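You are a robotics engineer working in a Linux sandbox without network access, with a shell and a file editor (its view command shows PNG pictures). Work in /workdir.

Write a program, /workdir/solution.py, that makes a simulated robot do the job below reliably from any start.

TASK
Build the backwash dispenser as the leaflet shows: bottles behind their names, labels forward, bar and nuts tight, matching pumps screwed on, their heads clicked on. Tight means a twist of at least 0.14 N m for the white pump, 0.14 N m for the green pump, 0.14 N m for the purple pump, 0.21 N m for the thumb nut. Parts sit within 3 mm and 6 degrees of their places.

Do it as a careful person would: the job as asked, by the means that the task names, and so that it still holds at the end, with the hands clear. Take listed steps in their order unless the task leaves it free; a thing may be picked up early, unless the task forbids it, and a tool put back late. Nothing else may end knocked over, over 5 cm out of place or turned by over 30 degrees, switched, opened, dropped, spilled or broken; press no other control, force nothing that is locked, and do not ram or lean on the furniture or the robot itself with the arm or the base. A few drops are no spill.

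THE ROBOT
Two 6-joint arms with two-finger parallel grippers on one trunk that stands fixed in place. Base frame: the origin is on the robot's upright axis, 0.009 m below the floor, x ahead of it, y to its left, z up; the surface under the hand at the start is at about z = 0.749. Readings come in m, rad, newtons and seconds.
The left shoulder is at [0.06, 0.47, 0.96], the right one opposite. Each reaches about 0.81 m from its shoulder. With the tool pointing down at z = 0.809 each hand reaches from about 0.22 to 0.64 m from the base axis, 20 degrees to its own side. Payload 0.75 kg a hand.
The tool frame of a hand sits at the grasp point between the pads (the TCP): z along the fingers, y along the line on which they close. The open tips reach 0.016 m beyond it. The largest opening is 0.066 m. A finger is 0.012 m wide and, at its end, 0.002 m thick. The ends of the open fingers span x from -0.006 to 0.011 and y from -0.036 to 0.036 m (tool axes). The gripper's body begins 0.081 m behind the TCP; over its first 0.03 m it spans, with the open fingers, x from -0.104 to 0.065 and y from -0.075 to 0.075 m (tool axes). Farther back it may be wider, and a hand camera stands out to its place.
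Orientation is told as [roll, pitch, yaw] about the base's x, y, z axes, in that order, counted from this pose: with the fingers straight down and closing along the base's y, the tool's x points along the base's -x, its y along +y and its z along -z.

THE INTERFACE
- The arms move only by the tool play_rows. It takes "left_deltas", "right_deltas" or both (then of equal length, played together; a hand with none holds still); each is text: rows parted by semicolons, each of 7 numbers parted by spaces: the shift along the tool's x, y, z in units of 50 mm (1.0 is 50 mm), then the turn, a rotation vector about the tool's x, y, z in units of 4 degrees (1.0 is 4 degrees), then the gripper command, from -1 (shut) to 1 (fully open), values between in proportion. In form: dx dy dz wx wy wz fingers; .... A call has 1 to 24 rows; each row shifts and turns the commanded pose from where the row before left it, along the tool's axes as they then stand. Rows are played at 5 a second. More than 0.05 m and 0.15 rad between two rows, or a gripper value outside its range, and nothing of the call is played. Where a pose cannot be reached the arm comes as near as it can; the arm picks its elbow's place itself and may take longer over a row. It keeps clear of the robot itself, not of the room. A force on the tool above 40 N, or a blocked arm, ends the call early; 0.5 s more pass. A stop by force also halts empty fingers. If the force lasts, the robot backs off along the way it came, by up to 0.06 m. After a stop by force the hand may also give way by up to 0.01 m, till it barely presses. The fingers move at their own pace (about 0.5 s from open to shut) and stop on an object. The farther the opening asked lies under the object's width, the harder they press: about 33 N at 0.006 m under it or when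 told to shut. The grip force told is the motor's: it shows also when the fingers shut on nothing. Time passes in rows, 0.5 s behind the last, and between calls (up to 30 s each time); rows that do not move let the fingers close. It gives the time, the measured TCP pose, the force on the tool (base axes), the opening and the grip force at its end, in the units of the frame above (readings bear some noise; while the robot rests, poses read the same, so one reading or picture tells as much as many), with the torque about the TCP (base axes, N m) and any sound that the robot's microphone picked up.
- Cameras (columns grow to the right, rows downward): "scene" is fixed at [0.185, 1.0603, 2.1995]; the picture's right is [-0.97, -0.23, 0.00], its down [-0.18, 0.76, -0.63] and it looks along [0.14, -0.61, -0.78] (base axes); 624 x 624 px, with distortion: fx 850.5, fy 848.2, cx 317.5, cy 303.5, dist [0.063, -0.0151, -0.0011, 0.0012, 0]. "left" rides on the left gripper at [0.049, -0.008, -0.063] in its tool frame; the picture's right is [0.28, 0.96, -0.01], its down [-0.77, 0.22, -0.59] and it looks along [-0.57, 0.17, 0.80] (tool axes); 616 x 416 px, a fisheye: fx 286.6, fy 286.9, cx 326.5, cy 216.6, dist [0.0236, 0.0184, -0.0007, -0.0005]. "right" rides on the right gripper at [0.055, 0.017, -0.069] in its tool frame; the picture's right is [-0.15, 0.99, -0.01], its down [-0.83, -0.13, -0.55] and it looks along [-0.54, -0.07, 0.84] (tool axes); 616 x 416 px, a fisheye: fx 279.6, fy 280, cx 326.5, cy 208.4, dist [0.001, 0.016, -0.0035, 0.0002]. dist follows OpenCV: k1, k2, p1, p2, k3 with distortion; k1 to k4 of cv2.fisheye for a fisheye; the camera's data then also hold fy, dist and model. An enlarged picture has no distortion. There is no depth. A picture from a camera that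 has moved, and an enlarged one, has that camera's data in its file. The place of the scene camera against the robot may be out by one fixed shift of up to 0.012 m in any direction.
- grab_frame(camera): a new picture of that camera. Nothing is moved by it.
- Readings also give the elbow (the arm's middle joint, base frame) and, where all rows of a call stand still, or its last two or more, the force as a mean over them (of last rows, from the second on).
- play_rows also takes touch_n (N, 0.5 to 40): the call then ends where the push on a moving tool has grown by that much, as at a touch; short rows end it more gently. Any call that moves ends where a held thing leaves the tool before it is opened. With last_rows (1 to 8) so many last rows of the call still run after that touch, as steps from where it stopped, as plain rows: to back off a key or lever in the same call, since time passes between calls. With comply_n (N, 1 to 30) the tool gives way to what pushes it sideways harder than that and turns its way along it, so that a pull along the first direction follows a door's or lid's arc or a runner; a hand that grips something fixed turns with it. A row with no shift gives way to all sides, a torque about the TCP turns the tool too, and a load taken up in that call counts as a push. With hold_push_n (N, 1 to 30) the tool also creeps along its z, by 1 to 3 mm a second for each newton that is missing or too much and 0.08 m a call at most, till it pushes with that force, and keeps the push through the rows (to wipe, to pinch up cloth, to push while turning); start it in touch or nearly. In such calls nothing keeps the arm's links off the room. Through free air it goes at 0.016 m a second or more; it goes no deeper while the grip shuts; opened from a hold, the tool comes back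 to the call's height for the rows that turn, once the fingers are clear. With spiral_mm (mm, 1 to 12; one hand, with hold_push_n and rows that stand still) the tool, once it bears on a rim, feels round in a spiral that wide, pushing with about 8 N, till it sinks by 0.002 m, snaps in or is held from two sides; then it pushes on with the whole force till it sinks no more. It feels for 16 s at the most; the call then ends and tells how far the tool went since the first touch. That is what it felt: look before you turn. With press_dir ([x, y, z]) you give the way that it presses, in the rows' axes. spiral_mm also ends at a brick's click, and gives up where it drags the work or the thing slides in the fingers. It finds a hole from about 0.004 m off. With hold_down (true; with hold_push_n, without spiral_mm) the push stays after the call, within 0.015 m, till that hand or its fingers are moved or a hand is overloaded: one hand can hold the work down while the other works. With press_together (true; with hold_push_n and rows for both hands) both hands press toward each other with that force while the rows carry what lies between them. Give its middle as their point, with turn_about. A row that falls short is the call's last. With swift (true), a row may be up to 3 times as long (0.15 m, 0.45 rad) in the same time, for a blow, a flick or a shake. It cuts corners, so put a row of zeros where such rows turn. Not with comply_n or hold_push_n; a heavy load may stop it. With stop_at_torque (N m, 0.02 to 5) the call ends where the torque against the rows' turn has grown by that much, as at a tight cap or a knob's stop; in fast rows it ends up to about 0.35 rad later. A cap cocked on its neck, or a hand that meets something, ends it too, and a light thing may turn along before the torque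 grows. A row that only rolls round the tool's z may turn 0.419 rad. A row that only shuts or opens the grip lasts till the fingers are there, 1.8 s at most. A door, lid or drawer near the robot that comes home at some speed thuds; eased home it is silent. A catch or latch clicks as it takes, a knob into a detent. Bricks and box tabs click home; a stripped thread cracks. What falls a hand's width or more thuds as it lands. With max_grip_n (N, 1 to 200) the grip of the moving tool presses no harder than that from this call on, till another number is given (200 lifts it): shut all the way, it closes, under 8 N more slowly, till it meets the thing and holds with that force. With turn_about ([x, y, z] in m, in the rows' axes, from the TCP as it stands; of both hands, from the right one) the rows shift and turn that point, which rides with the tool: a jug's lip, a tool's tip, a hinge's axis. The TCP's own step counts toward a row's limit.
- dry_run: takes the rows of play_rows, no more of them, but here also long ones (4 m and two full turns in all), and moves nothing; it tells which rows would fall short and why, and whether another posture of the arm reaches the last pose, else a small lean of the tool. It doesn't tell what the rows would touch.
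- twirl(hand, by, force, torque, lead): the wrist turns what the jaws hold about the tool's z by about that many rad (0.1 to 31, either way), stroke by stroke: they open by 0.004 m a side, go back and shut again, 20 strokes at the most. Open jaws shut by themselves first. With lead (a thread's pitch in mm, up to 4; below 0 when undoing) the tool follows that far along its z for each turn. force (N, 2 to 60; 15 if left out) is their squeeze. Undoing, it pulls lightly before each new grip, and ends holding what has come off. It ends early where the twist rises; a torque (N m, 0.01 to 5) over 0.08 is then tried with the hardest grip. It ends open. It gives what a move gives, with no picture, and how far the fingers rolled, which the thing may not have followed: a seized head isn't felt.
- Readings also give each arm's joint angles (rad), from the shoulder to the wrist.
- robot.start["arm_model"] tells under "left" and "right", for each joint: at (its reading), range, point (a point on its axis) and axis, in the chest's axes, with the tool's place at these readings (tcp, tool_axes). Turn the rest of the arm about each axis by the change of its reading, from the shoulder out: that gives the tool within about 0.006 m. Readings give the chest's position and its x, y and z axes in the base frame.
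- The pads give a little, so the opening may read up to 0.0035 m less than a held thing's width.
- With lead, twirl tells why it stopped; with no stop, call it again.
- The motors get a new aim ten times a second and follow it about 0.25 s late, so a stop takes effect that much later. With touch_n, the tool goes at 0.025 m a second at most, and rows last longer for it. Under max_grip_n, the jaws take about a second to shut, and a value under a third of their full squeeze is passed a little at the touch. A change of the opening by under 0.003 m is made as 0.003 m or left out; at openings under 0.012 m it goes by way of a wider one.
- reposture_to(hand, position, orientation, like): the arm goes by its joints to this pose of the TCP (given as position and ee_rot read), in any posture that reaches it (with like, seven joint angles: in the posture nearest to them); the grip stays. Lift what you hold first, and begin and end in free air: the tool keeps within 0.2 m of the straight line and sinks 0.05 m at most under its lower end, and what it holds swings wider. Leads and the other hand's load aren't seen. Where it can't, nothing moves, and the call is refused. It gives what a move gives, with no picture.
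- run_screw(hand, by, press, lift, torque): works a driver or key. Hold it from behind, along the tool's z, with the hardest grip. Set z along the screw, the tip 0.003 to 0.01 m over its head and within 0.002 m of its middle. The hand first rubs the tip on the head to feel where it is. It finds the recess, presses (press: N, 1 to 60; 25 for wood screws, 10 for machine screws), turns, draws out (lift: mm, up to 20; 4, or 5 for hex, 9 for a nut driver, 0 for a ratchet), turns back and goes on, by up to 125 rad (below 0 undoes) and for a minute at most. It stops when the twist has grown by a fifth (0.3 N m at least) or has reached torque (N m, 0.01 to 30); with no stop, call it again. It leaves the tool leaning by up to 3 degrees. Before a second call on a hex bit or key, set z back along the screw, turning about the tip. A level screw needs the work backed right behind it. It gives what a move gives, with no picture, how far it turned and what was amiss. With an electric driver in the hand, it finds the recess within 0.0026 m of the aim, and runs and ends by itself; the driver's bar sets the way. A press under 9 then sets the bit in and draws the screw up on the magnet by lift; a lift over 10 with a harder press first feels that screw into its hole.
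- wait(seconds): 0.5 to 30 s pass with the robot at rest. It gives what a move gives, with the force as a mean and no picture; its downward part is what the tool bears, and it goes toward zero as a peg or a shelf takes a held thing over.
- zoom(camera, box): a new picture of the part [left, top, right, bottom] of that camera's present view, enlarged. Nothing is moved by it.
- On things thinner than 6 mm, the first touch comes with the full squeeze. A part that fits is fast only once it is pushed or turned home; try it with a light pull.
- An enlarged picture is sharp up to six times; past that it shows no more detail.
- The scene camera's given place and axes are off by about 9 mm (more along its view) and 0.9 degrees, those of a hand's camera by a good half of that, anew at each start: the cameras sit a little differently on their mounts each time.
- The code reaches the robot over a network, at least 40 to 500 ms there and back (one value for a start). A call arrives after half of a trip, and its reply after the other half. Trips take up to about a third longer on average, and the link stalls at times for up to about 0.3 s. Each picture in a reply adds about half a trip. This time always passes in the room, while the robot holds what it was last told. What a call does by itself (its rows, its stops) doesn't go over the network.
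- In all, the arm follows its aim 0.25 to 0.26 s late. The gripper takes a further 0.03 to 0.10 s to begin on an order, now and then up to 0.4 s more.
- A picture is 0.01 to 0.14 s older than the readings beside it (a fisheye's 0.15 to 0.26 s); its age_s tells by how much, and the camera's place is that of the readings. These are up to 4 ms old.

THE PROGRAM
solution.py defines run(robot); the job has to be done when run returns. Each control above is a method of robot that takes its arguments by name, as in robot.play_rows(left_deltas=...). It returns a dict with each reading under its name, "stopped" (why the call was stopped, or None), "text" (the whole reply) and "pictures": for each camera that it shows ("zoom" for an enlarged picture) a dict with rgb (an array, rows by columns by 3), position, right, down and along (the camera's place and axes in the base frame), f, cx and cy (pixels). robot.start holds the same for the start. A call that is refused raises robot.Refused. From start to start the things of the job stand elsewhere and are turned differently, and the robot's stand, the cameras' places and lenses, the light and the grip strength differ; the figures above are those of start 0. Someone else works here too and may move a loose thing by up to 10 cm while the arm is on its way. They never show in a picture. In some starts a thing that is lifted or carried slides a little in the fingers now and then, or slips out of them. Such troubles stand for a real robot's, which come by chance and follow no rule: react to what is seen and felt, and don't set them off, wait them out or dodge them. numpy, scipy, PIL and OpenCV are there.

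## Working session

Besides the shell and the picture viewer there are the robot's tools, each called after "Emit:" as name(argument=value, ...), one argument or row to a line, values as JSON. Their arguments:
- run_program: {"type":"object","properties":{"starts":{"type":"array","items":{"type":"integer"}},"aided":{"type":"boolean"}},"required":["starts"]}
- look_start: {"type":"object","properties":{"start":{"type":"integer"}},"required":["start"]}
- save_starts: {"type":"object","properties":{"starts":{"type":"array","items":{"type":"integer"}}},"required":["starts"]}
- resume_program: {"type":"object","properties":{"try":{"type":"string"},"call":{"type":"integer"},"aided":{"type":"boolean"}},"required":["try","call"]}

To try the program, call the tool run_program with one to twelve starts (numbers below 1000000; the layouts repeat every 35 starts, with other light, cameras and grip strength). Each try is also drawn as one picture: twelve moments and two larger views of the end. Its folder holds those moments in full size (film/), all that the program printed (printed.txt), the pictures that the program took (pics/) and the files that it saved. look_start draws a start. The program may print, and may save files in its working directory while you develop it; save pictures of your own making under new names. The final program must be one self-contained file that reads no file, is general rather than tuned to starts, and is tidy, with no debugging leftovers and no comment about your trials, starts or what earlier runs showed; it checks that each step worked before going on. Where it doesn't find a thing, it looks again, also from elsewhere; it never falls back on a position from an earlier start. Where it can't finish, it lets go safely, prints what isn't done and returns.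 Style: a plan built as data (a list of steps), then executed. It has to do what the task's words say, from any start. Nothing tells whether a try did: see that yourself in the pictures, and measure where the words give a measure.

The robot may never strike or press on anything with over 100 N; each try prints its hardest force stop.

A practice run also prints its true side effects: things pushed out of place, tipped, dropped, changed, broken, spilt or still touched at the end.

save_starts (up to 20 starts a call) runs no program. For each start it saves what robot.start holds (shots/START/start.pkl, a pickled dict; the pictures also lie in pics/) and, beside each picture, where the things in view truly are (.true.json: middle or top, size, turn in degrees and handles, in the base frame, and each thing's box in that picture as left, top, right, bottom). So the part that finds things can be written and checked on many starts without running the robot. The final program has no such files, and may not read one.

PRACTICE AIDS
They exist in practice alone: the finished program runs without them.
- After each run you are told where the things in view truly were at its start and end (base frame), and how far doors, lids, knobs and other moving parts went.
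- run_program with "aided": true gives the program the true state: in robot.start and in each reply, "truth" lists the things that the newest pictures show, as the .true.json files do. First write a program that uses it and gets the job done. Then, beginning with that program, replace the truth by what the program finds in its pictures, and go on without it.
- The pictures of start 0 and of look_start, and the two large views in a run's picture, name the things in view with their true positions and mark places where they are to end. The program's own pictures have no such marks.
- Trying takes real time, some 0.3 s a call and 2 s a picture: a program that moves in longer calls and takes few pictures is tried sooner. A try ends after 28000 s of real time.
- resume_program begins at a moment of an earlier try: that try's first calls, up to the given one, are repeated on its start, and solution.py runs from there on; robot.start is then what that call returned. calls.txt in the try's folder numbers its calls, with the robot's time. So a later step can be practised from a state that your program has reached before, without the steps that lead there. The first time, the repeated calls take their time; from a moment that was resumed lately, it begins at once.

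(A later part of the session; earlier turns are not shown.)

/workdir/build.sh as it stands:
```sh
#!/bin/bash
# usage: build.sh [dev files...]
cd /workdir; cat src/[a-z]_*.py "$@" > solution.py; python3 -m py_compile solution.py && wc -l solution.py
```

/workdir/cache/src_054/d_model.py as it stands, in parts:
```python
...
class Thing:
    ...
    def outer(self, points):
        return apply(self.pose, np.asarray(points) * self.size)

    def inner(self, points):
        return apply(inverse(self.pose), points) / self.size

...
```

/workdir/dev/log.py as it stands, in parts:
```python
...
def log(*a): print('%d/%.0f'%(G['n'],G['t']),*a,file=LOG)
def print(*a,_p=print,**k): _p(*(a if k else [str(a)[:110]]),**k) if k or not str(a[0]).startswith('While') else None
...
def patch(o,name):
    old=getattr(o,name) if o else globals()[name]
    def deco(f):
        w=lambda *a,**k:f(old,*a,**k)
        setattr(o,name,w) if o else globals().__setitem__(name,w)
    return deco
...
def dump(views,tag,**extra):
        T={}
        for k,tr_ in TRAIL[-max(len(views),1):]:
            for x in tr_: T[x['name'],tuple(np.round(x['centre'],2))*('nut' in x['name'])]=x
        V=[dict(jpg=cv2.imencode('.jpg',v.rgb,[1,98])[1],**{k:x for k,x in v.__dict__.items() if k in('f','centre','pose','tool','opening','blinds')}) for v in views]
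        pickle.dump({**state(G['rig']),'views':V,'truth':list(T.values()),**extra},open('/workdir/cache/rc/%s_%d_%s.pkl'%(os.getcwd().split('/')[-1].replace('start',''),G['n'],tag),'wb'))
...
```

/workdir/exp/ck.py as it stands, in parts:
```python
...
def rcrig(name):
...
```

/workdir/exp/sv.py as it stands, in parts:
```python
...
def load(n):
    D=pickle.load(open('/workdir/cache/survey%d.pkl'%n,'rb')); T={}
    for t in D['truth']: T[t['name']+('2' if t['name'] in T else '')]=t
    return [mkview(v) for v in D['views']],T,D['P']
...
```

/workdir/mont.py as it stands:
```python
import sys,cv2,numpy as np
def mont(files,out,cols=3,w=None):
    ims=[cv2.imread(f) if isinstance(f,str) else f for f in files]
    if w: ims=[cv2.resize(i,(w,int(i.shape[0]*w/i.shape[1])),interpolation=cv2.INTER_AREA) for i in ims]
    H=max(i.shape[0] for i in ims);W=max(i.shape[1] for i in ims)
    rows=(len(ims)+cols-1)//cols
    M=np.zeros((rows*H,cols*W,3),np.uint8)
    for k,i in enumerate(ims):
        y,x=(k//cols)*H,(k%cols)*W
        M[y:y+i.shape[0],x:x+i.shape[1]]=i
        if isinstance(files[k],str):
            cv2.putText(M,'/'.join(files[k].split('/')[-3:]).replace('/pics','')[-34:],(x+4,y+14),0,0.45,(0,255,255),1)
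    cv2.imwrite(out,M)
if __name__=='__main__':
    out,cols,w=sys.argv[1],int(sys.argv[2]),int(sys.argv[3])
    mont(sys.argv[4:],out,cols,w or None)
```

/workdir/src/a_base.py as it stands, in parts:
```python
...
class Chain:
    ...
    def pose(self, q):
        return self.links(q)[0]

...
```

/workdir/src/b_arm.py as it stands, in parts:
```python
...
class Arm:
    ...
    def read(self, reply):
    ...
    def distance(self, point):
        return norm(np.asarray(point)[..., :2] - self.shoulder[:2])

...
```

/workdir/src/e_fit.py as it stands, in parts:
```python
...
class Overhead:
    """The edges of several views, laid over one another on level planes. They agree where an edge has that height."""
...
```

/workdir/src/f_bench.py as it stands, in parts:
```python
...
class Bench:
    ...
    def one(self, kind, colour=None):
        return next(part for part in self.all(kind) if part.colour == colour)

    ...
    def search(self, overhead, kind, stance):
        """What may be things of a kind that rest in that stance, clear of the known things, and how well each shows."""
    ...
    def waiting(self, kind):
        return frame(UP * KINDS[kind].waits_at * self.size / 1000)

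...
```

```bash
cd /workdir; sed -n 95,423p src/f_bench.py
```

```text
        return list(poses[np.sort(np.unique(np.round(5 * poses[:, :3, 2]), axis=0, return_index=True)[1])[:count]])


def swing_of(thing):
    """How freely a search may turn the thing about each of its axes: the less, the farther it reaches from it."""
    squares = np.mean((thing.shape.points - thing.core) ** 2, 0)
    return np.minimum(0.03 / np.sqrt(squares.sum() - squares), 1)


def free_play(thing):
    """The spread for fitting a thing that may lie in any way."""
    spread = leeway(0.004, 0.004)
    spread[3:6, 3:6] = 0.15 * thing.pose[:3, :3] * swing_of(thing)
    return spread


def varied(thing, chance):
    """A pose that might have been mistaken for the thing's."""
    turn = rot([np.pi * (chance.random() < 0.3), 0, 0]) @ rot(chance.normal(0, [0.2, 0.2, 0.8]) * swing_of(thing) ** 2)
    shift = chance.normal(0, 0.003, 3)
    if thing.kind == "bar":  # one of its holes looks like the next
        shift[0] += chance.integers(-1, 2) * thing.size * PITCH / 1000
    return thing.pose @ frame(thing.core + shift, turn) @ frame(-thing.core)


LABEL = np.stack(np.meshgrid(np.arange(-16, 17), -26, np.arange(46, 76)), -1)[0] / 1000


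def bottle_side(bottle, side):
    """Points where a label would be on that side of the bottle, counted from the front, and the side's normal."""
    turn = rot_z(side * np.pi / 2)
    return bottle.outer(LABEL.reshape(-1, 3) @ turn.T), -bottle.pose[:3, :3] @ turn[:, 1]


def lettering(bottle, side, views, others):
    """From -1 (blank) to 1 (printed), what the views show of a side of a bottle. Coarse or grazing ones count less."""
    points, normal = bottle_side(bottle, side)
    total, weight = 0.0, 0.0
    for view in views:
        way = view.eye - points.mean(0)
        seen = cv2.erode(np.uint8(view.sees(points, others)).reshape(LABEL.shape[:2]), np.ones((11, 11))).ravel() > 0
        detail = view.f * (way @ normal) / (way @ way)
        trust = np.clip((detail - 200) / 250, 0, 1) * np.clip((unit(way) @ normal - 0.1) / 0.25, 0, 1)
        if trust and seen.mean() > 0.7:
            patch = sample(view.log, view.project(points)).mean(-1).reshape(LABEL.shape[:2])
            fine = np.percentile(np.abs(patch - cv2.GaussianBlur(patch, (0, 0), 2.5)).ravel()[seen], 65)
            total, weight = total + trust * np.clip((fine - 0.015) / 0.007, -1, 1), weight + trust
    return total / max(weight, 1)


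def face_spout_forward(head, views, others):
    """Turn the head's frame to where the spout shows, between two edges, if that is clearly not at its front."""
    spout = Shape()
    for side in (-1, 1):
        spout.line([0, -14, 16.7], [0, -28, 16.7], 10, 2.9 * side)

    def clearness(pose):
        trial, total = Thing("spout", pose, head.size, spout), 0.0
        for view in views:
            points = trial.outer(spout.edges(trial.inner(view.eye)))
            seen, pixels = view.sees(points, others).reshape(2, -1).all(0), view.project(points)
            reach = 2 + int(0.0005 * view.f / norm(view.eye - head.place))
            clear = nearest_edges(view, pixels, unit(pixels - np.roll(pixels, 10, 0)), reach)[1].reshape(2, -1)
            cap_and_spout = np.vstack([head.outer([0, 0, 0.018]), points.reshape(2, -1, 3).mean(0)])
            paint = sample(view.log, view.project(cap_and_spout))
            total += np.sum(seen * clear.min(0) / (1 + norm(paint[1:] - paint[0]) ** 2))
        return total

    views = [view for view in views if view.sees(head.outer(head.shape.points)).any()]
    best = max((head.pose @ frame(axes=rot_z(yaw)) for yaw in np.arange(0, 2 * np.pi, 0.06)), key=clearness)
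    if clearness(best) > 1.2 * clearness(head.pose) + 1:
        head.pose = best


def name_plates(base, side):
    """Points on the three name plates, were they on that side (-1: front, 1: back) of the base."""
    return np.array([base.outer(np.array([[slot * PITCH + x, side * 36.1, z] for x in range(-28, 29, 4)
                                          for z in (18, 22, 26)]) / 1000) for slot in (-1, 0, 1)])


def colours_of_names(base, side, view, things):
    """The colours of the name plates on that side of the base, along its x. None if none show there."""
    values = [np.median(greenness(plate, view, things)) for plate in name_plates(base, side)]
    if not np.diff(np.sort(values)).min() > 0.06:
        return None
    return [sorted(GREENNESS, key=GREENNESS.get)[rank] for rank in np.argsort(np.argsort(values))]


class Bench:
    """The table and all that is known to stand on it."""

    def __init__(self):
        self.height, self.size = 0.74, 1.0
        self.edges = np.zeros((0, 3))  # a place (x, y, 1) times a row is its distance in from an edge of the table
        robot = Shape().box([-600, -130, 812], [600, 360, 842]).rod(-470, 70, 842, 1000).rod(470, 70, 842, 1000)
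        self.fixtures = {"robot": Thing("robot", frame([0.06, 0, 0], rot_z(np.pi / 2)), shape=robot)}
        self.parts = [Thing(kind) for kind in ("base", "bar", "stud", "stud", "nut", "nut")]
        self.parts += [Thing(kind, colour=colour) for kind in PAINTED_RING for colour in GREENNESS]
        self.base = self.one("base")
        for part in self.parts[1:]:
            host = {"pump": "bottle", "head": "pump"}.get(part.kind)
            part.host = self.one(host, part.colour) if host else self.base
        for stud, nut, along in zip(self.all("stud"), self.all("nut"), (-POST, POST)):
            stud.along, stud.mounted, nut.host = along, True, stud
        self.missing = [part for part in self.parts if not part.mounted]

    @property
    def things(self):
        unplaced = self.missing + (self.riders(self.base) if self.base in self.missing else [])
        return [*self.fixtures.values(), *(part for part in self.parts if part not in unplaced)]

    @property
    def is_known(self):
        return all(part.pose is not None for part in self.parts)

    def all(self, kind):
        return [part for part in self.parts if part.kind == kind]

    def one(self, kind, colour=None):
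        return next(part for part in self.all(kind) if part.colour == colour)

    def but(self, *things):
        return [thing for thing in self.things if thing not in things]

    def riders(self, thing):
        """All that is mounted on the thing, or on what is mounted on it."""
        direct = [part for part in self.parts if part.mounted and part.host is thing]
        return direct + [rider for part in direct for rider in self.riders(part)]

    def move(self, thing, pose):
        for rider in self.riders(thing):
            rider.pose = pose @ inverse(thing.pose) @ rider.pose
        thing.pose = pose

    def refit(self, thing, views, spread, guesses=(), least=BORNE_OUT, head_start=0.015):
        """Fit the thing to the views, from its pose or from the guesses, of which the first gets a head start.

        False, and no change, if the views don't show it.
        """
        shape, others = thing.shape, self.but(thing)
        if thing is self.base and all(bottle.mounted for bottle in self.all("bottle")) and not self.one("bar").mounted:
            shape, others = loaded_base_shape(), self.but(thing, *self.all("bottle"))
        trials = [Thing(thing.kind, pose, thing.size, shape) for pose in guesses or [thing.pose]]
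        supports = [fit(trial, views, spread, others) for trial in trials]
        seen = max(supports) > least
        if seen:
            supports[0] += head_start
            self.move(thing, trials[np.argmax(supports)].pose)
        return seen

    def make_out(self, thing, views, spread):
        """Refit a thing that stands free. A head may have spun round."""
        if thing.kind == "head" and self.refit(thing, views, spread):
            face_spout_forward(thing, views, self.but(thing))
            spread = spread * [0.3, 0.3, 0.3, 1, 1, 1, 1]
        return self.refit(thing, views, spread)

    def in_from_edge(self, points):
        return np.min(points[..., :2] @ self.edges[:, :2].T + self.edges[:, 2], -1, initial=1.0)

    def places(self, spacing):
        """A grid of places on the table."""
        grid = np.stack(np.meshgrid(np.arange(0.27, 0.63, spacing), np.arange(-0.55, 0.56, spacing), self.height), -1)
        return grid[self.in_from_edge(grid) > 0.01]

    def has_room_for(self, thing):
        core = thing.outer([[0, 0, 0.01]])
        return self.in_from_edge(core)[0] > -0.02 and all(other.distance(core)[0] > 0.006 for other in self.things)

    def search(self, overhead, kind, stance):
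        """What may be things of a kind that rest in that stance, clear of the known things, and how well each shows."""
        spread = leeway(0.003, 0.003, 0.04) if tilt_of(stance) < 0.1 else leeway(0.003, 0.001, 0.08, 0.02)
        if self.base.pose is None:
            spread = leeway(0.008, 0.008, 0.04, size=0.05)
        poses = overhead.candidates(kind, shifted(stance, UP * self.height), self.size)
        trials = filter(self.has_room_for, (Thing(kind, pose, self.size) for pose in poses))
        for thing in itertools.islice(trials, 3 if kind in ("base", "bar") else 20):
            if fit(thing, overhead.views, spread, self.things) > 0.5 * BORNE_OUT:
                if kind == "head":
                    face_spout_forward(thing, overhead.views, self.things)
                support = fit(thing, overhead.views, 0.3 * spread, self.things)
                thing.colour = self.colour_of(thing, overhead.views) if kind in PAINTED_RING else None
                yield support * self.in_sight(thing, overhead.views), thing

    def colour_of(self, thing, views):
        """The thing's colour. The table shows what cast the light and each camera give."""
        ring, values = thing.outer(Shape().circle(0, *PAINTED_RING[thing.kind], 12).points), [0.0]
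        for view in views:
            if len(table := greenness(self.places(0.03), view, self.things)) > 10:
                values.extend(greenness(ring, view, self.things) - np.median(table))
        return min(GREENNESS, key=lambda colour: abs(GREENNESS[colour] - np.median(values)))

    def search_at(self, part, views, place, hints):
        """The part as it best fits at that place, however it lies, and how well it shows.

        The best fits so far are varied again and again.
        """
        views = [view for view in views if view.sees(place + 0.02 * STAR).any()]
        stain, chance, found = Stain(self, views, part), np.random.default_rng(0), []
        poses = [hint.pose for hint in (*hints, part) if norm(hint.middle - place) < 0.02] + stain.poses(place, 16)
        while len(found) < 60 and (poses or found[0][0] > 0.3):
            thing = Thing(part.kind, poses.pop(0) if poses else varied(found[chance.integers(3)][1], chance), part.size)
            if part.kind == "bar" and thing.pose[2, 2] < 0:  # its two faces are alike
                thing.pose = thing.at(0, 0, 6) @ frame(axes=rot([np.pi, 0, 0]))
            fit(thing, views, free_play(thing), self.things)
            support = fit(thing, views, 0.35 * free_play(thing), self.things)
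            if part.kind == "head" and support > max([0.4] + [merit - 0.15 for merit, _ in found]):
                face_spout_forward(thing, views, self.things)
                support = fit(thing, views, leeway(0.001, 0.001, 0.03, 0.03), self.things)
            paint = stain.under(thing.pose[None])[0]
            found.append((self.in_sight(thing, views) * support - self.overlap(thing) + min(paint - 0.05, 0), thing))
            found.sort(key=lambda entry: -entry[0])
            if found[0][0] > 0.78:
                break
        return found[0]

    def overlap(self, thing):
        """About what share of the thing would be inside the table or inside other things."""
        points = thing.outer(thing.shape.points)
        inside = np.any([other.distance(points) == 0 for other in self.but(self.fixtures["rest"])], 0)
        return inside.mean() + 15 * max(self.height - 0.004 - thing.bottom, 0)

    def in_sight(self, thing, views):
        """Whether the views add up to at least one full view of the thing."""
        return sum(view.sees(thing.outer(thing.shape.points), self.things).mean() for view in views) > 1

    def waiting(self, kind):
        return frame(UP * KINDS[kind].waits_at * self.size / 1000)

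    def find_standing(self, overhead, kinds, strictness):
        """Find missing parts that stand as laid out. Of several kinds that fit in one place, the best seen wins."""
        sightings = [sighting for kind in kinds if any(part.kind == kind for part in self.missing)
                     for sighting in self.search(overhead, kind, self.waiting(kind))]
        for support, found in sorted(sightings, key=lambda sighting: -sighting[0]):
            wanted = [part for part in self.missing if (part.kind, part.colour) == (found.kind, found.colour)]
            if wanted and support > strictness * KINDS[found.kind].shows and self.has_room_for(found):
                self.enter(wanted[0], found)

    def hints_at(self, part, overhead):
        """What on the table looks somewhat like the part, standing or lying, the likeliest first."""
        kind = KINDS[part.kind]
        stances = [self.waiting(part.kind)] + [resting(part.kind, self.size, *fall) for fall in kind.falls]
        sightings = [sighting for stance in stances for sighting in self.search(overhead, part.kind, stance)]
        return [found for support, found in sorted(sightings, key=lambda sighting: -sighting[0])
                if support > 0.75 * kind.shows and found.colour == part.colour]

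    def confirm(self, views, parts, strictness):
        """See which of these parts, as far as they are loose, are still about where they were last seen."""
        for part in parts:
            if part.pose is not None and not part.mounted and not part.is_over_seat:
                least = strictness * KINDS[part.kind].shows if part in self.missing else BORNE_OUT
                spread = leeway(0.008, 0.001, 0.05) if part is self.base else leeway(0.002, 0.001, 0.02)
                self.missing = [other for other in self.missing if other is not part]
                if not self.refit(part, views, spread, least=least):
                    self.lose(part)

    def lose(self, *parts):
        """Note that these parts have to be looked for. One that is fast on the base is wherever the base is."""
        for part in (self.base if part.engaged else part for part in parts):
            if part not in self.missing:
                part.mounted = False
                self.missing.append(part)

    def enter(self, part, found):
        """Note where a part was found. The first sight of some parts also tells of what they stand on."""
        first_sight = part.pose is None
        if first_sight:
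            part.pose, part.size = found.pose, found.size
        if first_sight and part is self.base:
            self.height, self.size = part.place[2], part.size
            for stud in self.all("stud"):
                stud.pose, stud.size = stud.seat, part.size
        if first_sight and part.kind == "bar":
            self.fixtures["rest"] = Thing("rest", part.at(0, 0, -12), self.size, Shape().rod(0, 58, 0, 10))
        if "stand" not in self.fixtures and all(pump.pose is not None for pump in self.all("pump")):
            feet = np.array([pump.at(0, 0, -100)[:3, 3] for pump in self.all("pump")])
            shape = Shape().box([-95, -22, 0], [95, 22, 99]).box([-95, -30, 0], [95, 30, 8])
            pose = frame(feet.mean(0), rot_z(bearing(feet[0] - feet[1])))
            self.fixtures["stand"] = Thing("stand", pose, self.size, shape)
        if part is self.base and part.pose[:, 0] @ found.pose[:, 0] < 0:
            found.pose = found.pose @ frame(axes=rot_z(np.pi))
        self.move(part, found.pose)
        self.missing.remove(part)
        part.prints = np.zeros(4)

    def find_leaflet(self, points):
        """The leaflet bears most of the feature points: it is the slab that they span."""
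        points = points[(points[:, 2] > self.height + 0.02) & (norm(points[:, :2]) < 1.2)]
        near = np.ones(len(points), bool)
        for limit in (0.1, 0.03, 0.01, 0.005):
            middle = np.median(points[near], 0)
            axes = np.linalg.svd(unit(points[near] - middle), full_matrices=False)[2]
            near = np.abs((points - middle) @ axes[2]) < limit
        normal = axes[2] * -np.sign(axes[2, 0])
        across = unit(np.cross(UP, normal))
        pose = frame(middle, np.c_[across, np.cross(normal, across), normal])
        low, high = np.percentile(apply(inverse(pose), points[near]) * 1000, [0.5, 99.5], axis=0)
        blank = max(25, 420 - (high - low)[0])
        shape = Shape().box(low - [blank, 200, 120], high + [blank, 25, 0])
        self.fixtures["leaflet"] = Thing("leaflet", pose, shape=shape)

    def find_edges(self, overhead):
        """The table's near edge is the clearest long line with all things behind it. Its sides are square to that."""
        edges = overhead.edges(self.height) * (overhead.places[..., 0] > 0.2)  # not the robot's own plate
        across, middle = np.float32(np.pad(-edges.real, ((0, 1), (1, 1)))), np.array([0.45, 0.0, 0.0])

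        def clearness(angle, offset, span=0.5):
            places = middle + (offset - middle @ heading(angle)) * heading(angle) \
                + np.linspace(-span, span, 100)[:, None] * heading(angle + np.pi / 2)
            cells = (places[:, :2] - Overhead.CORNER)[:, ::-1] / Overhead.CELL
            return np.cos(2 * angle) * sample(across, cells + [1, 0]).mean()

        def offsets(angle):
            return min(part.place @ heading(angle) for part in self.parts) - np.arange(0.02, 0.45, 0.002)

        lines = [(angle, offset) for angle in np.arange(-0.25, 0.25, 0.004) for offset in offsets(angle)]
        inward, near = max(lines, key=lambda line: clearness(*line))
        left = inward + np.pi / 2
        side = max(offsets(left), key=lambda at: clearness(left, at, 0.2) + clearness(left, at + TABLE_WIDTH, 0.2))
        right_edge = heading(left) - UP * side
        self.edges = np.array([heading(inward) - UP * near, right_edge, UP * TABLE_WIDTH - right_edge])

    def lean(self):
        """The turn about the table's middle that makes it level, going by the feet of the things on it."""
        feet = np.array([thing.at(0, 0, -KINDS[thing.kind].waits_at)[:3, 3] for thing in self.parts
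                         if thing.kind in ("base", "bottle", "pump", "head", "nut")])
        middle = feet.mean(0)
        slope = np.linalg.lstsq((feet - middle)[:, :2], (feet - middle)[:, 2], rcond=None)[0]
        return frame(middle, rot([-slope[1], slope[0], 0])) @ frame(-middle), middle[2]
```

```bash
cd /workdir && sed -n 95,102p src/d_model.py; sed -n 160,240p src/d_model.py; sed -n 95,209p src/h_rig.py
```

```text
                    for x, radius, bottom, top in self.rods]
        distances[near] = np.min([norm(np.maximum(d, 0)) for d in outside], axis=0, initial=0.1)
        return distances


PITCH, POST, BAR_SEAT, STUD_TOP = 75.0, 138.0, 103.0, 121.0  # on the base, in millimetres



# The shape; the turn after which its edges look the same (0: round); the share of them that a survey bears out;
# in millimetres, the height of its bulk's middle over its foot, of its foot over the table where it waits, and of
# its foot over that of the thing that it is mounted on; the other ways in which it can come to rest on the table,
# each as a turn about its own axis and a tilt.
Kind = namedtuple("Kind", "shape period shows core_at waits_at sits_at falls")
KINDS = {
    "base": Kind(base_shape(), np.pi, 0.5, 16, 0, None, []),
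    "stud": Kind(stud_shape(), 0, None, 6, None, 109, []),
    "bottle": Kind(bottle_shape(), np.pi / 2, 0.5, 48, 0, 12, [(0, np.pi / 2)]),
    "bar": Kind(bar_shape(), np.pi, 0.62, 3, 12, BAR_SEAT, [(0, 0)]),
    "pump": Kind(pump_shape(), 0, 0.48, 9, 100, 105, [(0, np.pi / 2)]),
    "head": Kind(head_shape(), 2 * np.pi, 0.57, 11, 0, 25.3, [(0.3, 1.48), (np.pi - 0.3, 1.48), (0, np.pi)]),
    "nut": Kind(nut_shape(), 0, 0.61, 8.7, 0, 0, [(0, np.pi / 2), (0, np.pi)]),
}


def resting(kind, size, turn, tilt):
    """The pose of a thing that rests on the table, turned and tilted so, against the place under its foot."""
    axes = rot([0, tilt, 0]) @ rot_z(turn)
    return frame(UP * size * KINDS[kind].shape.depth(axes[2]), axes)


class Thing:
    """A thing's frame has its origin at the foot and z up; the front is toward -y."""

    def __init__(self, kind, pose=None, size=1.0, shape=None, colour=None):
        self.kind, self.pose, self.size, self.colour = kind, pose, size, colour
        self.shape = shape or KINDS[kind].shape
        self.host, self.along = None, 0.0  # what it goes on, and where along that
        self.mounted, self.engaged = False, False  # whether it is on, and whether its thread or catch may have taken
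        self.turned, self.taken_from = 0.0, None  # how far it has been screwed, and where it last stood on the table
        self.prints = np.zeros(4)  # for each side, how much speaks for a label on it

    def __str__(self):
        return f"{self.colour} {self.kind}" if self.colour else self.kind

    @property
    def place(self):
        return self.pose[:3, 3]

    @property
    def core(self):
        """The middle of its bulk, in its own frame."""
        return UP * KINDS[self.kind].core_at * self.size / 1000

    @property
    def middle(self):
        return apply(self.pose, self.core)

    @property
    def seat(self):
        return self.host.at(self.along, 0, KINDS[self.kind].sits_at)

    @property
    def bottom(self):
        return self.place[2] - self.size * self.shape.depth(self.pose[2, :3])

    @property
    def has_fallen(self):
        return tilt_of(self.pose) > 0.8

    @property
    def is_over_seat(self):
        return self.host is not None and norm(gap(self.seat, self.pose)[:2]) < 0.025

    def at(self, x, y, z):
        """The frame at a place on the thing, given in millimetres of its nominal size."""
        return self.pose @ frame(np.array([x, y, z]) * self.size / 1000)

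    def outer(self, points):
        return apply(self.pose, np.asarray(points) * self.size)

    def inner(self, points):
        return apply(inverse(self.pose), points) / self.size

    def hides(self, points, eye):
        return self.shape.hides(self.inner(points), self.inner(eye), -0.0006)

    def distance(self, points):
        return self.shape.distance(self.inner(points)) * self.size
            overhead = Overhead(self.views)
            bench.find_standing(overhead, ["base"], strictness)
            if bench.base in bench.missing:
                continue
            if bench.is_known:
                for part in list(bench.missing):
                    self.track_down(part, overhead, strictness)
            else:
                bench.find_standing(overhead, KINDS, strictness)
            if not bench.missing:
                return overhead
        raise Failed(f"the {bench.missing[0]} is nowhere to be seen")

    def track_down(self, part, overhead, strictness):
        """Look closely, from all round, at one place after another where a lost part may be."""
        bench = self.bench
        hints = bench.hints_at(part, overhead)
        places = [hint.middle for hint in hints[:3]] + Stain(bench, overhead.views, part).blots()[:4]
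        places = [place for k, place in enumerate(places) if all(norm(place - other) > 0.02 for other in places[:k])]
        best, best_support = None, strictness * 0.7 * KINDS[part.kind].shows
        for place in places:
            reach = np.clip(1.3 * norm(part.shape.points - part.core).max(), 0.06, 0.17)
            views = [self.face_view(place + 0.005 * STAR, heading(angle), reach) for angle in (np.pi, 1.2, -1.2)]
            self.views = [*self.views, *filter(None, views), self.scene.look(place + reach * STAR)]
            support, found = bench.search_at(part, self.views, place, hints)
            if support > best_support:
                best, best_support = found, support
            if support > KINDS[part.kind].shows:
                break
        if best:
            bench.enter(part, best)

    def level(self, views):
        """Tip the frame that the calibration gave until the table is level in it."""
        turn, self.bench.height = self.bench.lean()
        for arm in self.arms:
            origin = frame(arm.chain.points[0])
            arm.errors[12:] = gap(origin, turn @ arm.foot() @ origin)[:5]
        self.scene.errors = gap(self.scene.told, turn @ self.scene.pose)
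        for thing in self.bench.things:
            tipped = turn @ thing.pose
            thing.pose = tipped if thing.kind == "leaflet" else frame(tipped[:3, 3], thing.pose[:3, :3])
        for view in views:
            view.place()

    def face_view(self, points, normal, margin=0.0):
        """A view of points on an upright face, from the best place that a hand can get to. None if there is none."""
        count, middle, options = 6000, points.mean(0), []
        for arm in self.arms:
            poses = self.chance.choice(ATTITUDES.reshape(-1, 4, 4), count)
            in_picture = unit(self.chance.uniform([-0.25, -0.5, 1], [0.25, -0.25, 1], (count, 3)))
            sight = np.einsum("nij,nj->ni", poses[:, :3, :3], in_picture @ arm.mount[:3, :3].T)
            distance = self.chance.uniform(0.2, 0.35, count)
            poses[:, :3, 3] = middle - sight * distance[:, None] - poses[:, :3, :3] @ arm.mount[:3, 3]
            merit = np.minimum(-sight @ normal, 0.6) - 0.05 * arm.strain(poses) - distance
            usable = np.isfinite(merit) & (-sight @ normal > 0.16) & (poses[:, 0, 3] > 0.2)
            poses, merit = poses[usable], merit[usable]
            free = clearance(poses, hand_balls(arm.width), self.bench.things, self.bench.height) > 0.035
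            options += zip(merit[free], itertools.repeat(arm), poses[free])
        options.sort(key=lambda option: -option[0])
        for misses, (_, arm, pose) in itertools.product((0.01 * STAR, [0 * UP]), options[:300]):
            previews = (arm.camera.preview(shifted(pose, miss)) for miss in misses)
            in_sight = all(view.sees(points, self.bench.things).mean() > 0.9 for view in previews)
            if in_sight and arm.solve(pose) is not None:
                self.travel(arm, pose)
                return arm.camera.look(middle + np.vstack([1.3 * (points - middle), margin * STAR]))
        return None

    def lookout(self, arm, pose, thing):
        """A pose to one side of the given one from which much of the thing shows, past the hand's load."""
        back, others = unit(pose[:3, 0] * [1, 1, 0]), self.bench.but(arm.held)

        def merit(option):
            view = arm.camera.preview(option)
            shift = option[:3, 3] - pose[:3, 3]
            shown = view.sees(thing.outer(thing.shape.edges(view.eye)), others).mean()
            return 0.4 * np.log(shown + 0.02) + 5 * min(abs(np.cross(back, shift)[2]), 0.035) - 2 * norm(shift)

        return max((arm.drawn_in(shifted(pose, behind * back + aside * side * np.cross(UP, back)))
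                    for behind in (0, 0.03, 0.07, 0.11) for aside in (0.04, 0.08, 0.12) for side in (-1, 1)), key=merit)

    def spot(self, arm, thing, spread):
        """Look at the thing from where the hand is, and fit it. False if it isn't there."""
        views = [arm.camera.look_at(thing, 0.02 if thing.kind == "head" else 0.004 + 2.5 * spread[0, 0])]
        return self.bench.make_out(thing, views, spread)

    def spot_base(self, arm):
        """See where the base has got to, after it was pulled or twisted."""
        bench = self.bench
        views = [arm.camera.wide(), self.scene.look_at(bench.base, 0.05)]
        guesses = [bench.base.at(x, y, 0) for x in (0, -20, 20) for y in (0, -15, 15)]
        return bench.refit(bench.base, views, leeway(0.007, 0.001, 0.05), guesses) \
            and bench.refit(bench.base, views, leeway(0.002, 0.0003, 0.012))

    def see_hold(self, arm):
        """See how the held thing lies in the fingers. False if it can't be made out."""
        thing = arm.held
        thing.pose = arm.pose @ arm.hold
        view = arm.camera.look_at(thing, 0.008)
        view.carried = []
        axes, pads = arm.pose[:3, :3], apply(arm.pose, [PAD, 0, TIP / 2])
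        spread = np.zeros((7, 7))
        spread[:3, :3], spread[3:6, 3:6] = axes * [0.0015, 0.0005, 0.0015], axes * [0.008, 0.03, 0.03]
        spread[:3, 3:6] = -skew(thing.place - pads) @ spread[3:6, 3:6]
        guesses = [thing.pose] + [shifted(thing.pose, -UP * drop) for drop in (0.004, 0.008, 0.012)]
        for axis in (axes[:, 1], thing.pose[:3, 2])[:1 + (thing.kind == "bottle")]:
            guesses += [frame(pads, rot(angle * axis)) @ frame(-pads) @ thing.pose
                        for angle in (-0.4, -0.3, -0.2, -0.1, 0.1, 0.2, 0.3, 0.4)]
        seen = any(self.bench.refit(thing, [view], share * spread, guesses, 0.5, 0.08) for share in (1, 4))
        arm.hold = inverse(arm.pose) @ thing.pose
        return seen

    def check_hold(self, arm):
        if not self.see_hold(arm):
            raise Setback(f"the {arm.held} doesn't lie in the fingers as it should")
```

```bash
cd /workdir && N=30 W=170 ./lg 054 123 0 145 | grep -v ' J '; sed -n 62,95p src/h_rig.py; sed -n 1,30p src/f_bench.py; ls runs/054_start123 runs/054_start123/pics | head -60 | tr '\n' ' '
```

```text
0 STEP 0 find the parts cpu0
40 look_for
144 found base [478.9 -74.3 737.4] y164.2 t0.0 s0.923
144 found bar [346. 283. 748.7] y111.5 t0.0 s0.923
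144 found nut [302.3 -234.8 739.1] y0.0 t0.0 s0.923
144 found nut [340.3 -279.4 738.8] y-0.0 t0.0 s0.923
144 found green bottle [534. 326.3 737.8] y77.7 t0.0 s0.923
144 found purple bottle [490.8 140.6 737.9] y20.0 t0.0 s0.923
144 found white pump [567.1 -324.6 830.2] y-0.0 t0.0 s0.923
144 found green pump [594.1 -435.8 830.7] y-0.0 t0.0 s0.923
144 found purple pump [580.6 -380.2 830.4] y-0.0 t0.0 s0.923
144 found white head [430.9 -480.9 738.1] y24.0 t0.0 s0.923
144 found green head [425.4 -244.2 738.3] y118.2 t0.0 s0.923
144 found purple head [466.2 -424.1 737.9] y-117.8 t0.0 s0.923
144 EXC Failed the white bottle is nowhere to be seen

    def park(self, arm):
        if norm(gap(arm.pose, arm.rest)[:3]) > 0.03:
            self.go(arm, arm.rest)

    def travel(self, arm, goal):
        """Put the other arm away, then take this one to goal."""
        self.park(self.arms[arm is self.arms[0]])
        self.go(arm, goal)

    def approach(self, arm, goal):
        """Travel to a goal close over something. A long move can end a centimetre off, so it ends higher up."""
        self.travel(arm, arm.drawn_in(backed_off(goal, 0.02), 0.585))
        arm.glide(arm.drawn_in(goal, 0.59))

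    def survey(self):
        """Look over the whole table, from other places each time, until all parts are found."""
        bench, in_doubt = self.bench, self.bench.parts
        for strictness, (shift, yaw, spread) in zip((1.0, 0.95, 0.9, 0.8), self.variants):
            self.views = []
            for arm in self.arms:
                side = SIDE[arm.hand]
                for ahead, aside, lean in SURVEY_STOPS:
                    self.travel(arm, arm.drawn_in(tool_pose([ahead, side * (aside + shift), 1.03], side * yaw, lean)))
                    if arm.fingers < 1:
                        arm.set_opening(FULL_OPENING)
                    self.views.append(arm.camera.wide())
            self.park(self.arms[-1])
            self.views += [self.scene.look([x, y, bench.height + 0.04] + STAR * [0.17, 0.2, 0.05])
                           for x in (0.34, 0.56) for y in (-spread, 0, spread)]
            if bench.base.pose is not None:
                bench.confirm(self.views, in_doubt or list(bench.missing), strictness)
            in_doubt = []
            overhead = Overhead(self.views)


# ---------------------------------------------------------------- what stands on the table

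GREENNESS = {"white": 0.01, "green": 0.18, "purple": -0.22}  # beyond that of the table
TINTS = np.float32([[1 / 3, 1 / 3, 1 / 3], [-0.5, 1, -0.5], [1, 0, -1]]).T  # brighter, greener, redder than the table
PAINTS = {"white": (0.35, 0.01, 0.075), "green": (-0.05, 0.19, 0.08), "purple": (-0.35, -0.26, -0.18),
          "bar": (-0.9, 0, -0.03)}
PAINTED_RING = {"bottle": (17, 86), "pump": (9, 11), "head": (7, 13)}  # radius and height of a ring inside it, mm
TABLE_WIDTH = 1.295
BORNE_OUT = 0.42  # the least share of a thing's edges that has to show


def greenness(points, view, things):
    """How much greener than grey each of the points looks that the view shows."""
    return sample(view.log, view.project(points))[view.sees(points, things)] @ TINTS[:, 1]


def likeness(tint, paint):
    return np.exp(-0.5 * np.sum(((tint - paint) / ([0.18, 0.02, 0.025] + 0.22 * np.abs(paint))) ** 2, -1))


def painted(view, part, table):
    """How much each pixel looks like the part, going by the given points on the table. A nut only glitters."""
    if part.kind == "nut":
        grey, width = view.log.mean(-1), 0.008 * view.f / np.median(norm(table - view.eye))
        glitter = cv2.GaussianBlur(np.abs(grey - cv2.GaussianBlur(grey, (0, 0), width / 4)), (0, 0), width / 3)
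        return np.clip((glitter - np.median(sample(glitter, view.project(table)))) / 0.025, 0, 1)
    tint = (view.log - np.median(sample(view.log, view.project(table)), 0)) @ TINTS
    paint = likeness(tint, PAINTS[part.colour or part.kind])
runs/054_start123: calls.txt film film.png log.txt pics printed.txt raw.npy solution.py trail.pkl  runs/054_start123/pics: 000_left.json 000_left.png 000_right.json 000_right.png 000_scene.json 000_scene.png 004_zoom.json 004_zoom.png 006_zoom.json 006_zoom.png 009_zoom.json 009_zoom.png 011_zoom.json 011_zoom.png 014_zoom.json 014_zoom.png 016_zoom.json 016_zoom.png 019_zoom.json 019_zoom.png 021_zoom.json 021_zoom.png 028_zoom.json 028_zoom.png 030_zoom.json 030_zoom.png 033_zoom.json 033_zoom.png 035_zoom.json 035_zoom.png 038_zoom.json 038_zoom.png 040_zoom.json 040_zoom.png 043_zoom.json 043_zoom.png 045_zoom.json 045_zoom.png 049_zoom.json 049_zoom.png 050_zoom.json 050_zoom.png 054_zoom.json 054_zoom.png 056_zoom.json 056_zoom.png 059_zoom.json 059_zoom.png 
```

```bash
cd /workdir; python3 - <<'E'
import pickle
T=pickle.load(open('runs/054_start123/trail.pkl','rb'))
print([n for n,t in T if any('white shampoo' in x['name'] for x in t)])
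print([x for n,t in T for x in t if 'white shampoo' in x['name']][-1])
E
cat exp/sv.py | head -50; ls runs/054_start123/pics | grep png | tr '\n' ' '
```

```text
[3, 5, 7, 9, 11, 13, 15, 17, 22, 24, 26, 28, 30, 32, 34, 36, 39, 40, 42, 44, 46, 48, 52, 54, 56, 58, 61, 62, 63, 64, 65, 66, 68, 70, 72, 74, 78, 80, 82, 84, 87, 88, 89, 90, 91, 92, 94, 96, 98, 100, 104, 106, 108, 110, 113, 114, 115, 116, 117, 118, 120, 122, 124, 126, 130, 132, 134, 136, 139, 140, 141, 142, 143, 144]
{'name': 'white shampoo bottle', 'centre': [0.622, 0.25, 0.792], 'size': [0.048, 0.048, 0.109], 'yaw': -111.0, 'tilt': 0, 'foot_top_z': [0.737, 0.846]}
import glob
exec(''.join(open(f).read() for f in sorted(glob.glob('/workdir/src/[a-z]_*.py'))))
import pickle,sys,time; sys.path.insert(0,'/workdir')
from mont import mont
np.set_printoptions(precision=2,suppress=True,linewidth=200)
def mkview(d):
    v=View.__new__(View); v.carried=[]; v.blinds=[]; v.__dict__.update(d)
    if 'jpg' in d: v.rgb=cv2.imdecode(d['jpg'],1)
    return v
def load(n):
    D=pickle.load(open('/workdir/cache/survey%d.pkl'%n,'rb')); T={}
    for t in D['truth']: T[t['name']+('2' if t['name'] in T else '')]=t
    return [mkview(v) for v in D['views']],T,D['P']
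LAY=sorted(int(f.split('survey')[-1][:-4]) for f in glob.glob('/workdir/cache/survey*.pkl'))
def bgr(rgb,g=.8): return np.ascontiguousarray((255*(rgb[...,::-1]/255.)**g).astype(np.uint8))
def tthings(T):
    s=T['dispenser base']['size'][0]/.310; out={}
    for n,t in T.items():
        k='head' if 'head' in n else None if 'stand' in n or 'rest' in n or 'leaflet' in n else [k for k in KINDS if k in n][0]
        if not k: continue
        P=frame(t['centre'][:2]+[t['foot_top_z'][0]],rot_z(np.radians(t['yaw'])))
        if k=='head': P=P@frame([0,.0112*s,0])
        if k=='pump': P[2,3]=t['foot_top_z'][1]-.0342*s
        out[n]=Thing(k,P,s)
    return out
def overlay(v,things,crop=None,size=400):
    im=bgr(v.rgb); im[v.free==0]//=2; im[v.free==0,1]+=40
    pts=np.vstack([outline(t,v,[o for o in things if o is not t])[0] for t in things]); o=np.zeros(2); k=size/im.shape[0]
    if crop is not None:
        p=v.project(crop.outer(crop.shape.points)); h=(p.max(0)-p.min(0)).max()*.6; o=(p.max(0)+p.min(0))/2-h; k=size/2/h
    im=cv2.warpAffine(im,np.array([[k,0,-o[0]*k],[0,k,-o[1]*k]]),(size,size),flags=cv2.INTER_CUBIC)
    for x in (pts-o)*k: cv2.circle(im,tuple((x*16).astype(int)),18,(0,0,255),-1,cv2.LINE_AA,4)
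    return im
000_left.png 000_right.png 000_scene.png 004_zoom.png 006_zoom.png 009_zoom.png 011_zoom.png 014_zoom.png 016_zoom.png 019_zoom.png 021_zoom.png 028_zoom.png 030_zoom.png 033_zoom.png 035_zoom.png 038_zoom.png 040_zoom.png 043_zoom.png 045_zoom.png 049_zoom.png 050_zoom.png 054_zoom.png 056_zoom.png 059_zoom.png 061_zoom.png 067_zoom.png 069_zoom.png 072_zoom.png 074_zoom.png 078_zoom.png 079_zoom.png 080_zoom.png 081_zoom.png 082_zoom.png 083_zoom.png 086_zoom.png 088_zoom.png 090_zoom.png 093_zoom.png 098_zoom.png 100_zoom.png 102_zoom.png 104_zoom.png 108_zoom.png 109_zoom.png 110_zoom.png 111_zoom.png 112_zoom.png 113_zoom.png 116_zoom.png 118_zoom.png 120_zoom.png 122_zoom.png 127_zoom.png 129_zoom.png 132_zoom.png 134_zoom.png 137_zoom.png 138_zoom.png 139_zoom.png 140_zoom.png 141_zoom.png 142_zoom.png 145_zoom.png 147_zoom.png 149_zoom.png 151_zoom.png 156_zoom.png 158_zoom.png 160_zoom.png 163_zoom.png 166_zoom.png 167_zoom.png 168_zoom.png 169_zoom.png 170_zoom.png 171_zoom.png 172_scene.png 
```

View /workdir/runs/054_start123/pics/000_scene.png

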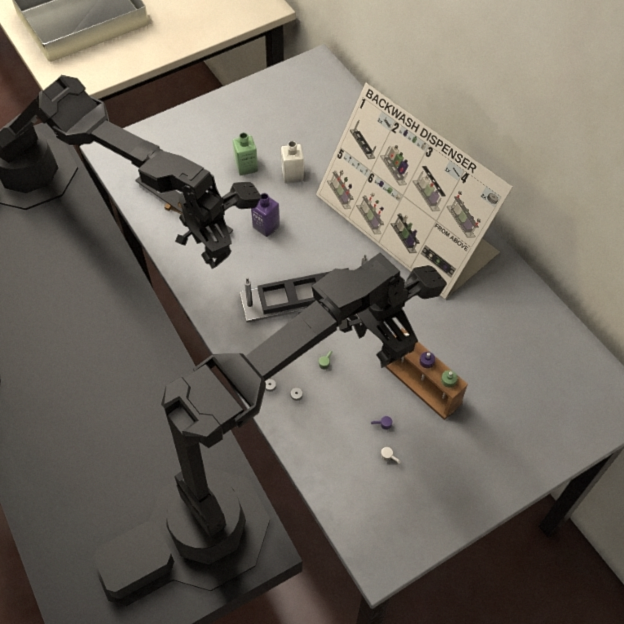

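```bash
cd /workdir && cat > dev/first.py <<'E'
G['stop']=1
@patch(Bench,'find_leaflet')
def _(old,B,points):
    np.save('points.npy',points); G['points']=points; old(B,points); L=B.fixtures['leaflet']; log('leaflet',B.height,L.pose[:3].ravel()*1e3,L.shape.boxes)
@patch(Bench,'find_standing')
def _(old,B,overhead,kinds,strictness):
    old(B,overhead,kinds,strictness)
    if len(kinds)>1: dump(overhead.views,'fs',points=G['points']); log('missing',*B.missing)
E
./build.sh dev/log.py dev/first.py; cat exp/ck.py | head -40
```

```text
2886 solution.py
exec(open('/workdir/exp/sv.py').read())
np.set_printoptions(precision=1,suppress=True,linewidth=200)
class FR: pass
def ckrig(name):
    r=FR(); r.start=pickle.load(open(([f for f in ['/workdir/shots/%s/start.pkl'%name.split('_')[0]] if glob.glob(f)]+['/workdir/shots/0/start.pkl'])[0],'rb')); rig=Rig(r); D=pickle.load(open('/workdir/cache/ck/%s.pkl'%name,'rb')); B=rig.bench
    for a,x in zip(rig.arms,D['arms']): a.errors,a.told_mount,a.lead,a.fingers=x
    rig.scene.errors=D['scene']; B.height,B.size,B.edges=D['B']; B.missing=[]
    for n,(P,s,d) in D['fix'].items(): sh=Shape(); sh.__dict__.update(d); B.fixtures[n]=Thing(n,P,s,sh)
    for t,d in zip(B.parts,D['parts']): t.__dict__.update({**d,'shape':t.shape,'host':None if d['host'] is None else B.parts[d['host']]})
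    return rig
def topview(rig,extra=(),k=500):
    B=rig.bench; X,Y=np.meshgrid(np.arange(.85,0,-1/k),np.arange(.65,-.65,-1/k),indexing='ij'); P=np.stack([X,Y,X*0+B.height+.008],-1); im=np.full(X.shape+(3,),255,np.uint8)
    im[B.in_from_edge(P)<0]=200
    for a in rig.arms: im[np.abs(a.distance(P)-.55)<.6/k]=(255,150,0)
    for t in B.things+list(extra): im[np.minimum(t.distance(P),t.distance(P+UP*.008))<.001]={'bottle':(0,150,0),'bar':(0,0,0),'nut':(0,0,255),'head':(255,0,255),'base':(150,80,80)}.get(t.kind,(90,150,190))
    return im
def loadcase(f):
    D=pickle.load(open(f,'rb')); rig=ckrig(D['ck']); c,k=D['lost'].split(); p=rig.bench.one(k,c); rig.bench.missing=[p]; p.mounted=False
    return rig,p,[mkview(v) for v in D['views']],D['truth']
CASES=sorted(glob.glob('/workdir/cache/case_*.pkl'))
MID={'bottle':[0,0,.059],'pump':[0,0,-.0254],'head':[0,-.0112,.0105],'nut':[0,0,.007]}
def allcases():
    for f in CASES: yield f[-12:-4],lambda f=f:loadcase(f)
    for n in range(35,41):
        for k in (0,1,5,6):
            def g(n=n,k=k):
                rig=ckrig('%d_9999.0'%n); B=rig.bench; D=pickle.load(open('/workdir/cache/drop%d.pkl'%n,'rb')); M=B.all('head')+B.all('nut')+B.all('pump')[:2]+B.all('bottle')[:2]
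                for m,P in zip(M,pickle.load(open('/workdir/cache/dropposes%d.pkl'%n,'rb'))):
                    if P is None: B.missing.append(m)
                    else: m.pose=P
                B.lose(M[k]); return rig,M[k],[mkview(v) for v in D['views']],[t for t in D['truth'] if t['name'].endswith(M[k].kind) and M[k].colour in t['name']][0]
            yield 'drop%d_%d'%(n,k),g
def rcrig(name):
    f=name if '/' in name else sorted(glob.glob('/workdir/cache/rc/%s*.pkl'%name))[0]; D=pickle.load(open(f,'rb'))
    r=FR(); r.start=pickle.load(open('/workdir/shots/0/start.pkl','rb')); rig=Rig(r); B=rig.bench
    for a,x in zip(rig.arms,D['arms']): a.errors,a.told_mount,a.lead,a.fingers=x
    rig.scene.errors=D['scene']; B.height,B.size,B.edges=D['B']; B.missing=[B.parts[k] for k in D['missing']]
    for n,(P,s,d) in D['fix'].items(): sh=Shape(); sh.__dict__.update(d); B.fixtures[n]=Thing(n,P,s,sh)
    for t,d in zip(B.parts,D['parts']): t.__dict__.update({**d,'shape':t.shape,'host':None if d['host'] is None else B.parts[d['host']]})
    return rig,[mkview(v) for v in D['views']],D
```

Emit:
run_program(
  starts=[123],
  aided=true,
)

```text
start 123: the program ran to its end; ended at 144 s after 67 calls; force stops 0; side effects: none; picture: runs/055_start123/film.png
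truly, at the start (base frame, m): dispenser base middle [0.481, -0.073, 0.793], turned 164.0 degrees; white shampoo bottle middle [0.622, 0.25, 0.792], turned -111.0 degrees; green conditioner bottle middle [0.535, 0.328, 0.792], turned -12.0 degrees; purple toner bottle middle [0.492, 0.142, 0.792], turned -70.0 degrees; locking bar middle [0.347, 0.284, 0.751], turned -68.0 degrees; white pump middle [0.569, -0.323, 0.807], turned 78.0 degrees; white pump head middle [0.438, -0.489, 0.747], turned 24.0 degrees; green pump middle [0.597, -0.435, 0.807], turned -126.0 degrees; green pump head middle [0.436, -0.239, 0.747], turned 120.0 degrees; purple pump middle [0.583, -0.379, 0.807], turned 102.0 degrees; purple pump head middle [0.46, -0.419, 0.747], turned -117.0 degrees; thumb nut middle [0.305, -0.234, 0.744], turned 77.0 degrees; thumb nut middle [0.343, -0.278, 0.744], turned -37.0 degrees; pump stand middle [0.583, -0.379, 0.784], turned -76.0 degrees; bar rest middle [0.352, 0.281, 0.743], turned -56.0 degrees
truly, at the end (base frame, m): dispenser base middle [0.481, -0.073, 0.793], turned 164.0 degrees; white shampoo bottle middle [0.622, 0.25, 0.792], turned -111.0 degrees; green conditioner bottle middle [0.535, 0.328, 0.792], turned -12.0 degrees; purple toner bottle middle [0.492, 0.142, 0.792], turned -70.0 degrees; locking bar middle [0.347, 0.284, 0.751], turned -68.0 degrees; white pump middle [0.569, -0.323, 0.807], turned 78.0 degrees; white pump head middle [0.438, -0.489, 0.747], turned 24.0 degrees; green pump middle [0.597, -0.435, 0.807], turned -126.0 degrees; green pump head middle [0.436, -0.239, 0.747], turned 120.0 degrees; purple pump middle [0.583, -0.379, 0.807], turned 102.0 degrees; purple pump head middle [0.46, -0.419, 0.747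], turned -117.0 degrees; thumb nut middle [0.305, -0.234, 0.744], turned 77.0 degrees; thumb nut middle [0.343, -0.278, 0.744], turned -37.0 degrees
```

```bash
cd /workdir && N=30 W=250 ./lg 055 123 0 145 | grep -v ' J '; ls cache/rc | grep 055_
```

```text
0 STEP 0 find the parts cpu1
40 leaflet 0.74 [254.2 482.9 -838. 778.9 -967.1 126.9 -220.3 23.3 0. 866.4 499.3 902.7] [(array([-0.2, -0.3, -0.1]), array([0.3, 0.1, 0.]))]
40 look_for
66 missing
66 found base [478.7 -74.2 737.2] y164.2 t0.0 s0.923
66 found bar [345.6 282.9 748.7] y111.5 t0.0 s0.923
66 found nut [301.9 -234.6 738.9] y-0.0 t0.0 s0.923
66 found nut [340.1 -279.2 738.4] y-0.0 t0.0 s0.923
66 found white bottle [620. 248. 737.8] y69.9 t0.0 s0.923
66 found green bottle [533.5 326.2 737.8] y77.9 t0.0 s0.923
66 found purple bottle [490.5 140.6 737.8] y20.4 t0.0 s0.923
66 found white pump [567.2 -324.4 829.6] y0.0 t0.0 s0.923
66 found green pump [594.7 -435.6 829.5] y-0.0 t0.0 s0.923
66 found purple pump [580.9 -379.9 829.6] y-0.0 t0.0 s0.923
66 found white head [431.6 -480.6 736.6] y24.1 t0.0 s0.923
66 found green head [425.5 -244.1 737.2] y118.4 t0.0 s0.923
66 found purple head [466.4 -424.2 737.4] y-118.0 t0.0 s0.923
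055_123_66_fs.pkl
```

```bash
cd /workdir && cat > /tmp/a.py <<'E'
exec(open('/workdir/exp/ck.py').read())
rig,views,D=rcrig('055_123_66'); B=rig.bench; b=B.one('bottle','white'); L=B.fixtures['leaflet']
print('dist',L.distance(b.outer([[0,0,0.01]]))*1e3,[x*1e3 for x in L.shape.boxes[0]], 'bottle in leaflet frame',L.inner(b.outer([0,0,.01]))*1e3)
P=L.inner(D['points'])*1e3; P=P[np.abs(P[:,2])<5]; print(len(P),np.percentile(P,[0,.5,2,10,50,90,98,99.5,100],axis=0).T)
B.missing=[b]; oh=Overhead(views)
for s,t in B.search(oh,'bottle',B.waiting('bottle')): print('%.2f'%s,t,t.place*1e3)
print([t for t in D['truth'] if 'leaf' in t['name']])
E
python3 /tmp/a.py
```

```text
dist [33.7] [array([-224. , -344.5, -117.4]), array([257.4,  85.2,   4.9])] bottle in leaflet frame [-257.7 -183.     6. ]
7 [[-166.3 -162.6 -151.4  -91.6   -2.4  185.7  194.4  196.   196.5]
 [-147.7 -144.5 -135.   -84.3  -36.7   43.    57.5   60.2   61.2]
 [   2.6    2.6    2.7    3.3    4.3    4.9    4.9    4.9    4.9]]
0.60 white bottle [620.  248.  737.8]
0.24 white bottle [663.9 -47.1 741.3]
[{'name': 'leaflet', 'centre': [0.782, -0.009, 0.867], 'size': [0.411, 0.188, 0.259], 'yaw': -76.0, 'tilt': 0, 'foot_top_z': [0.737, 0.997]}]
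```

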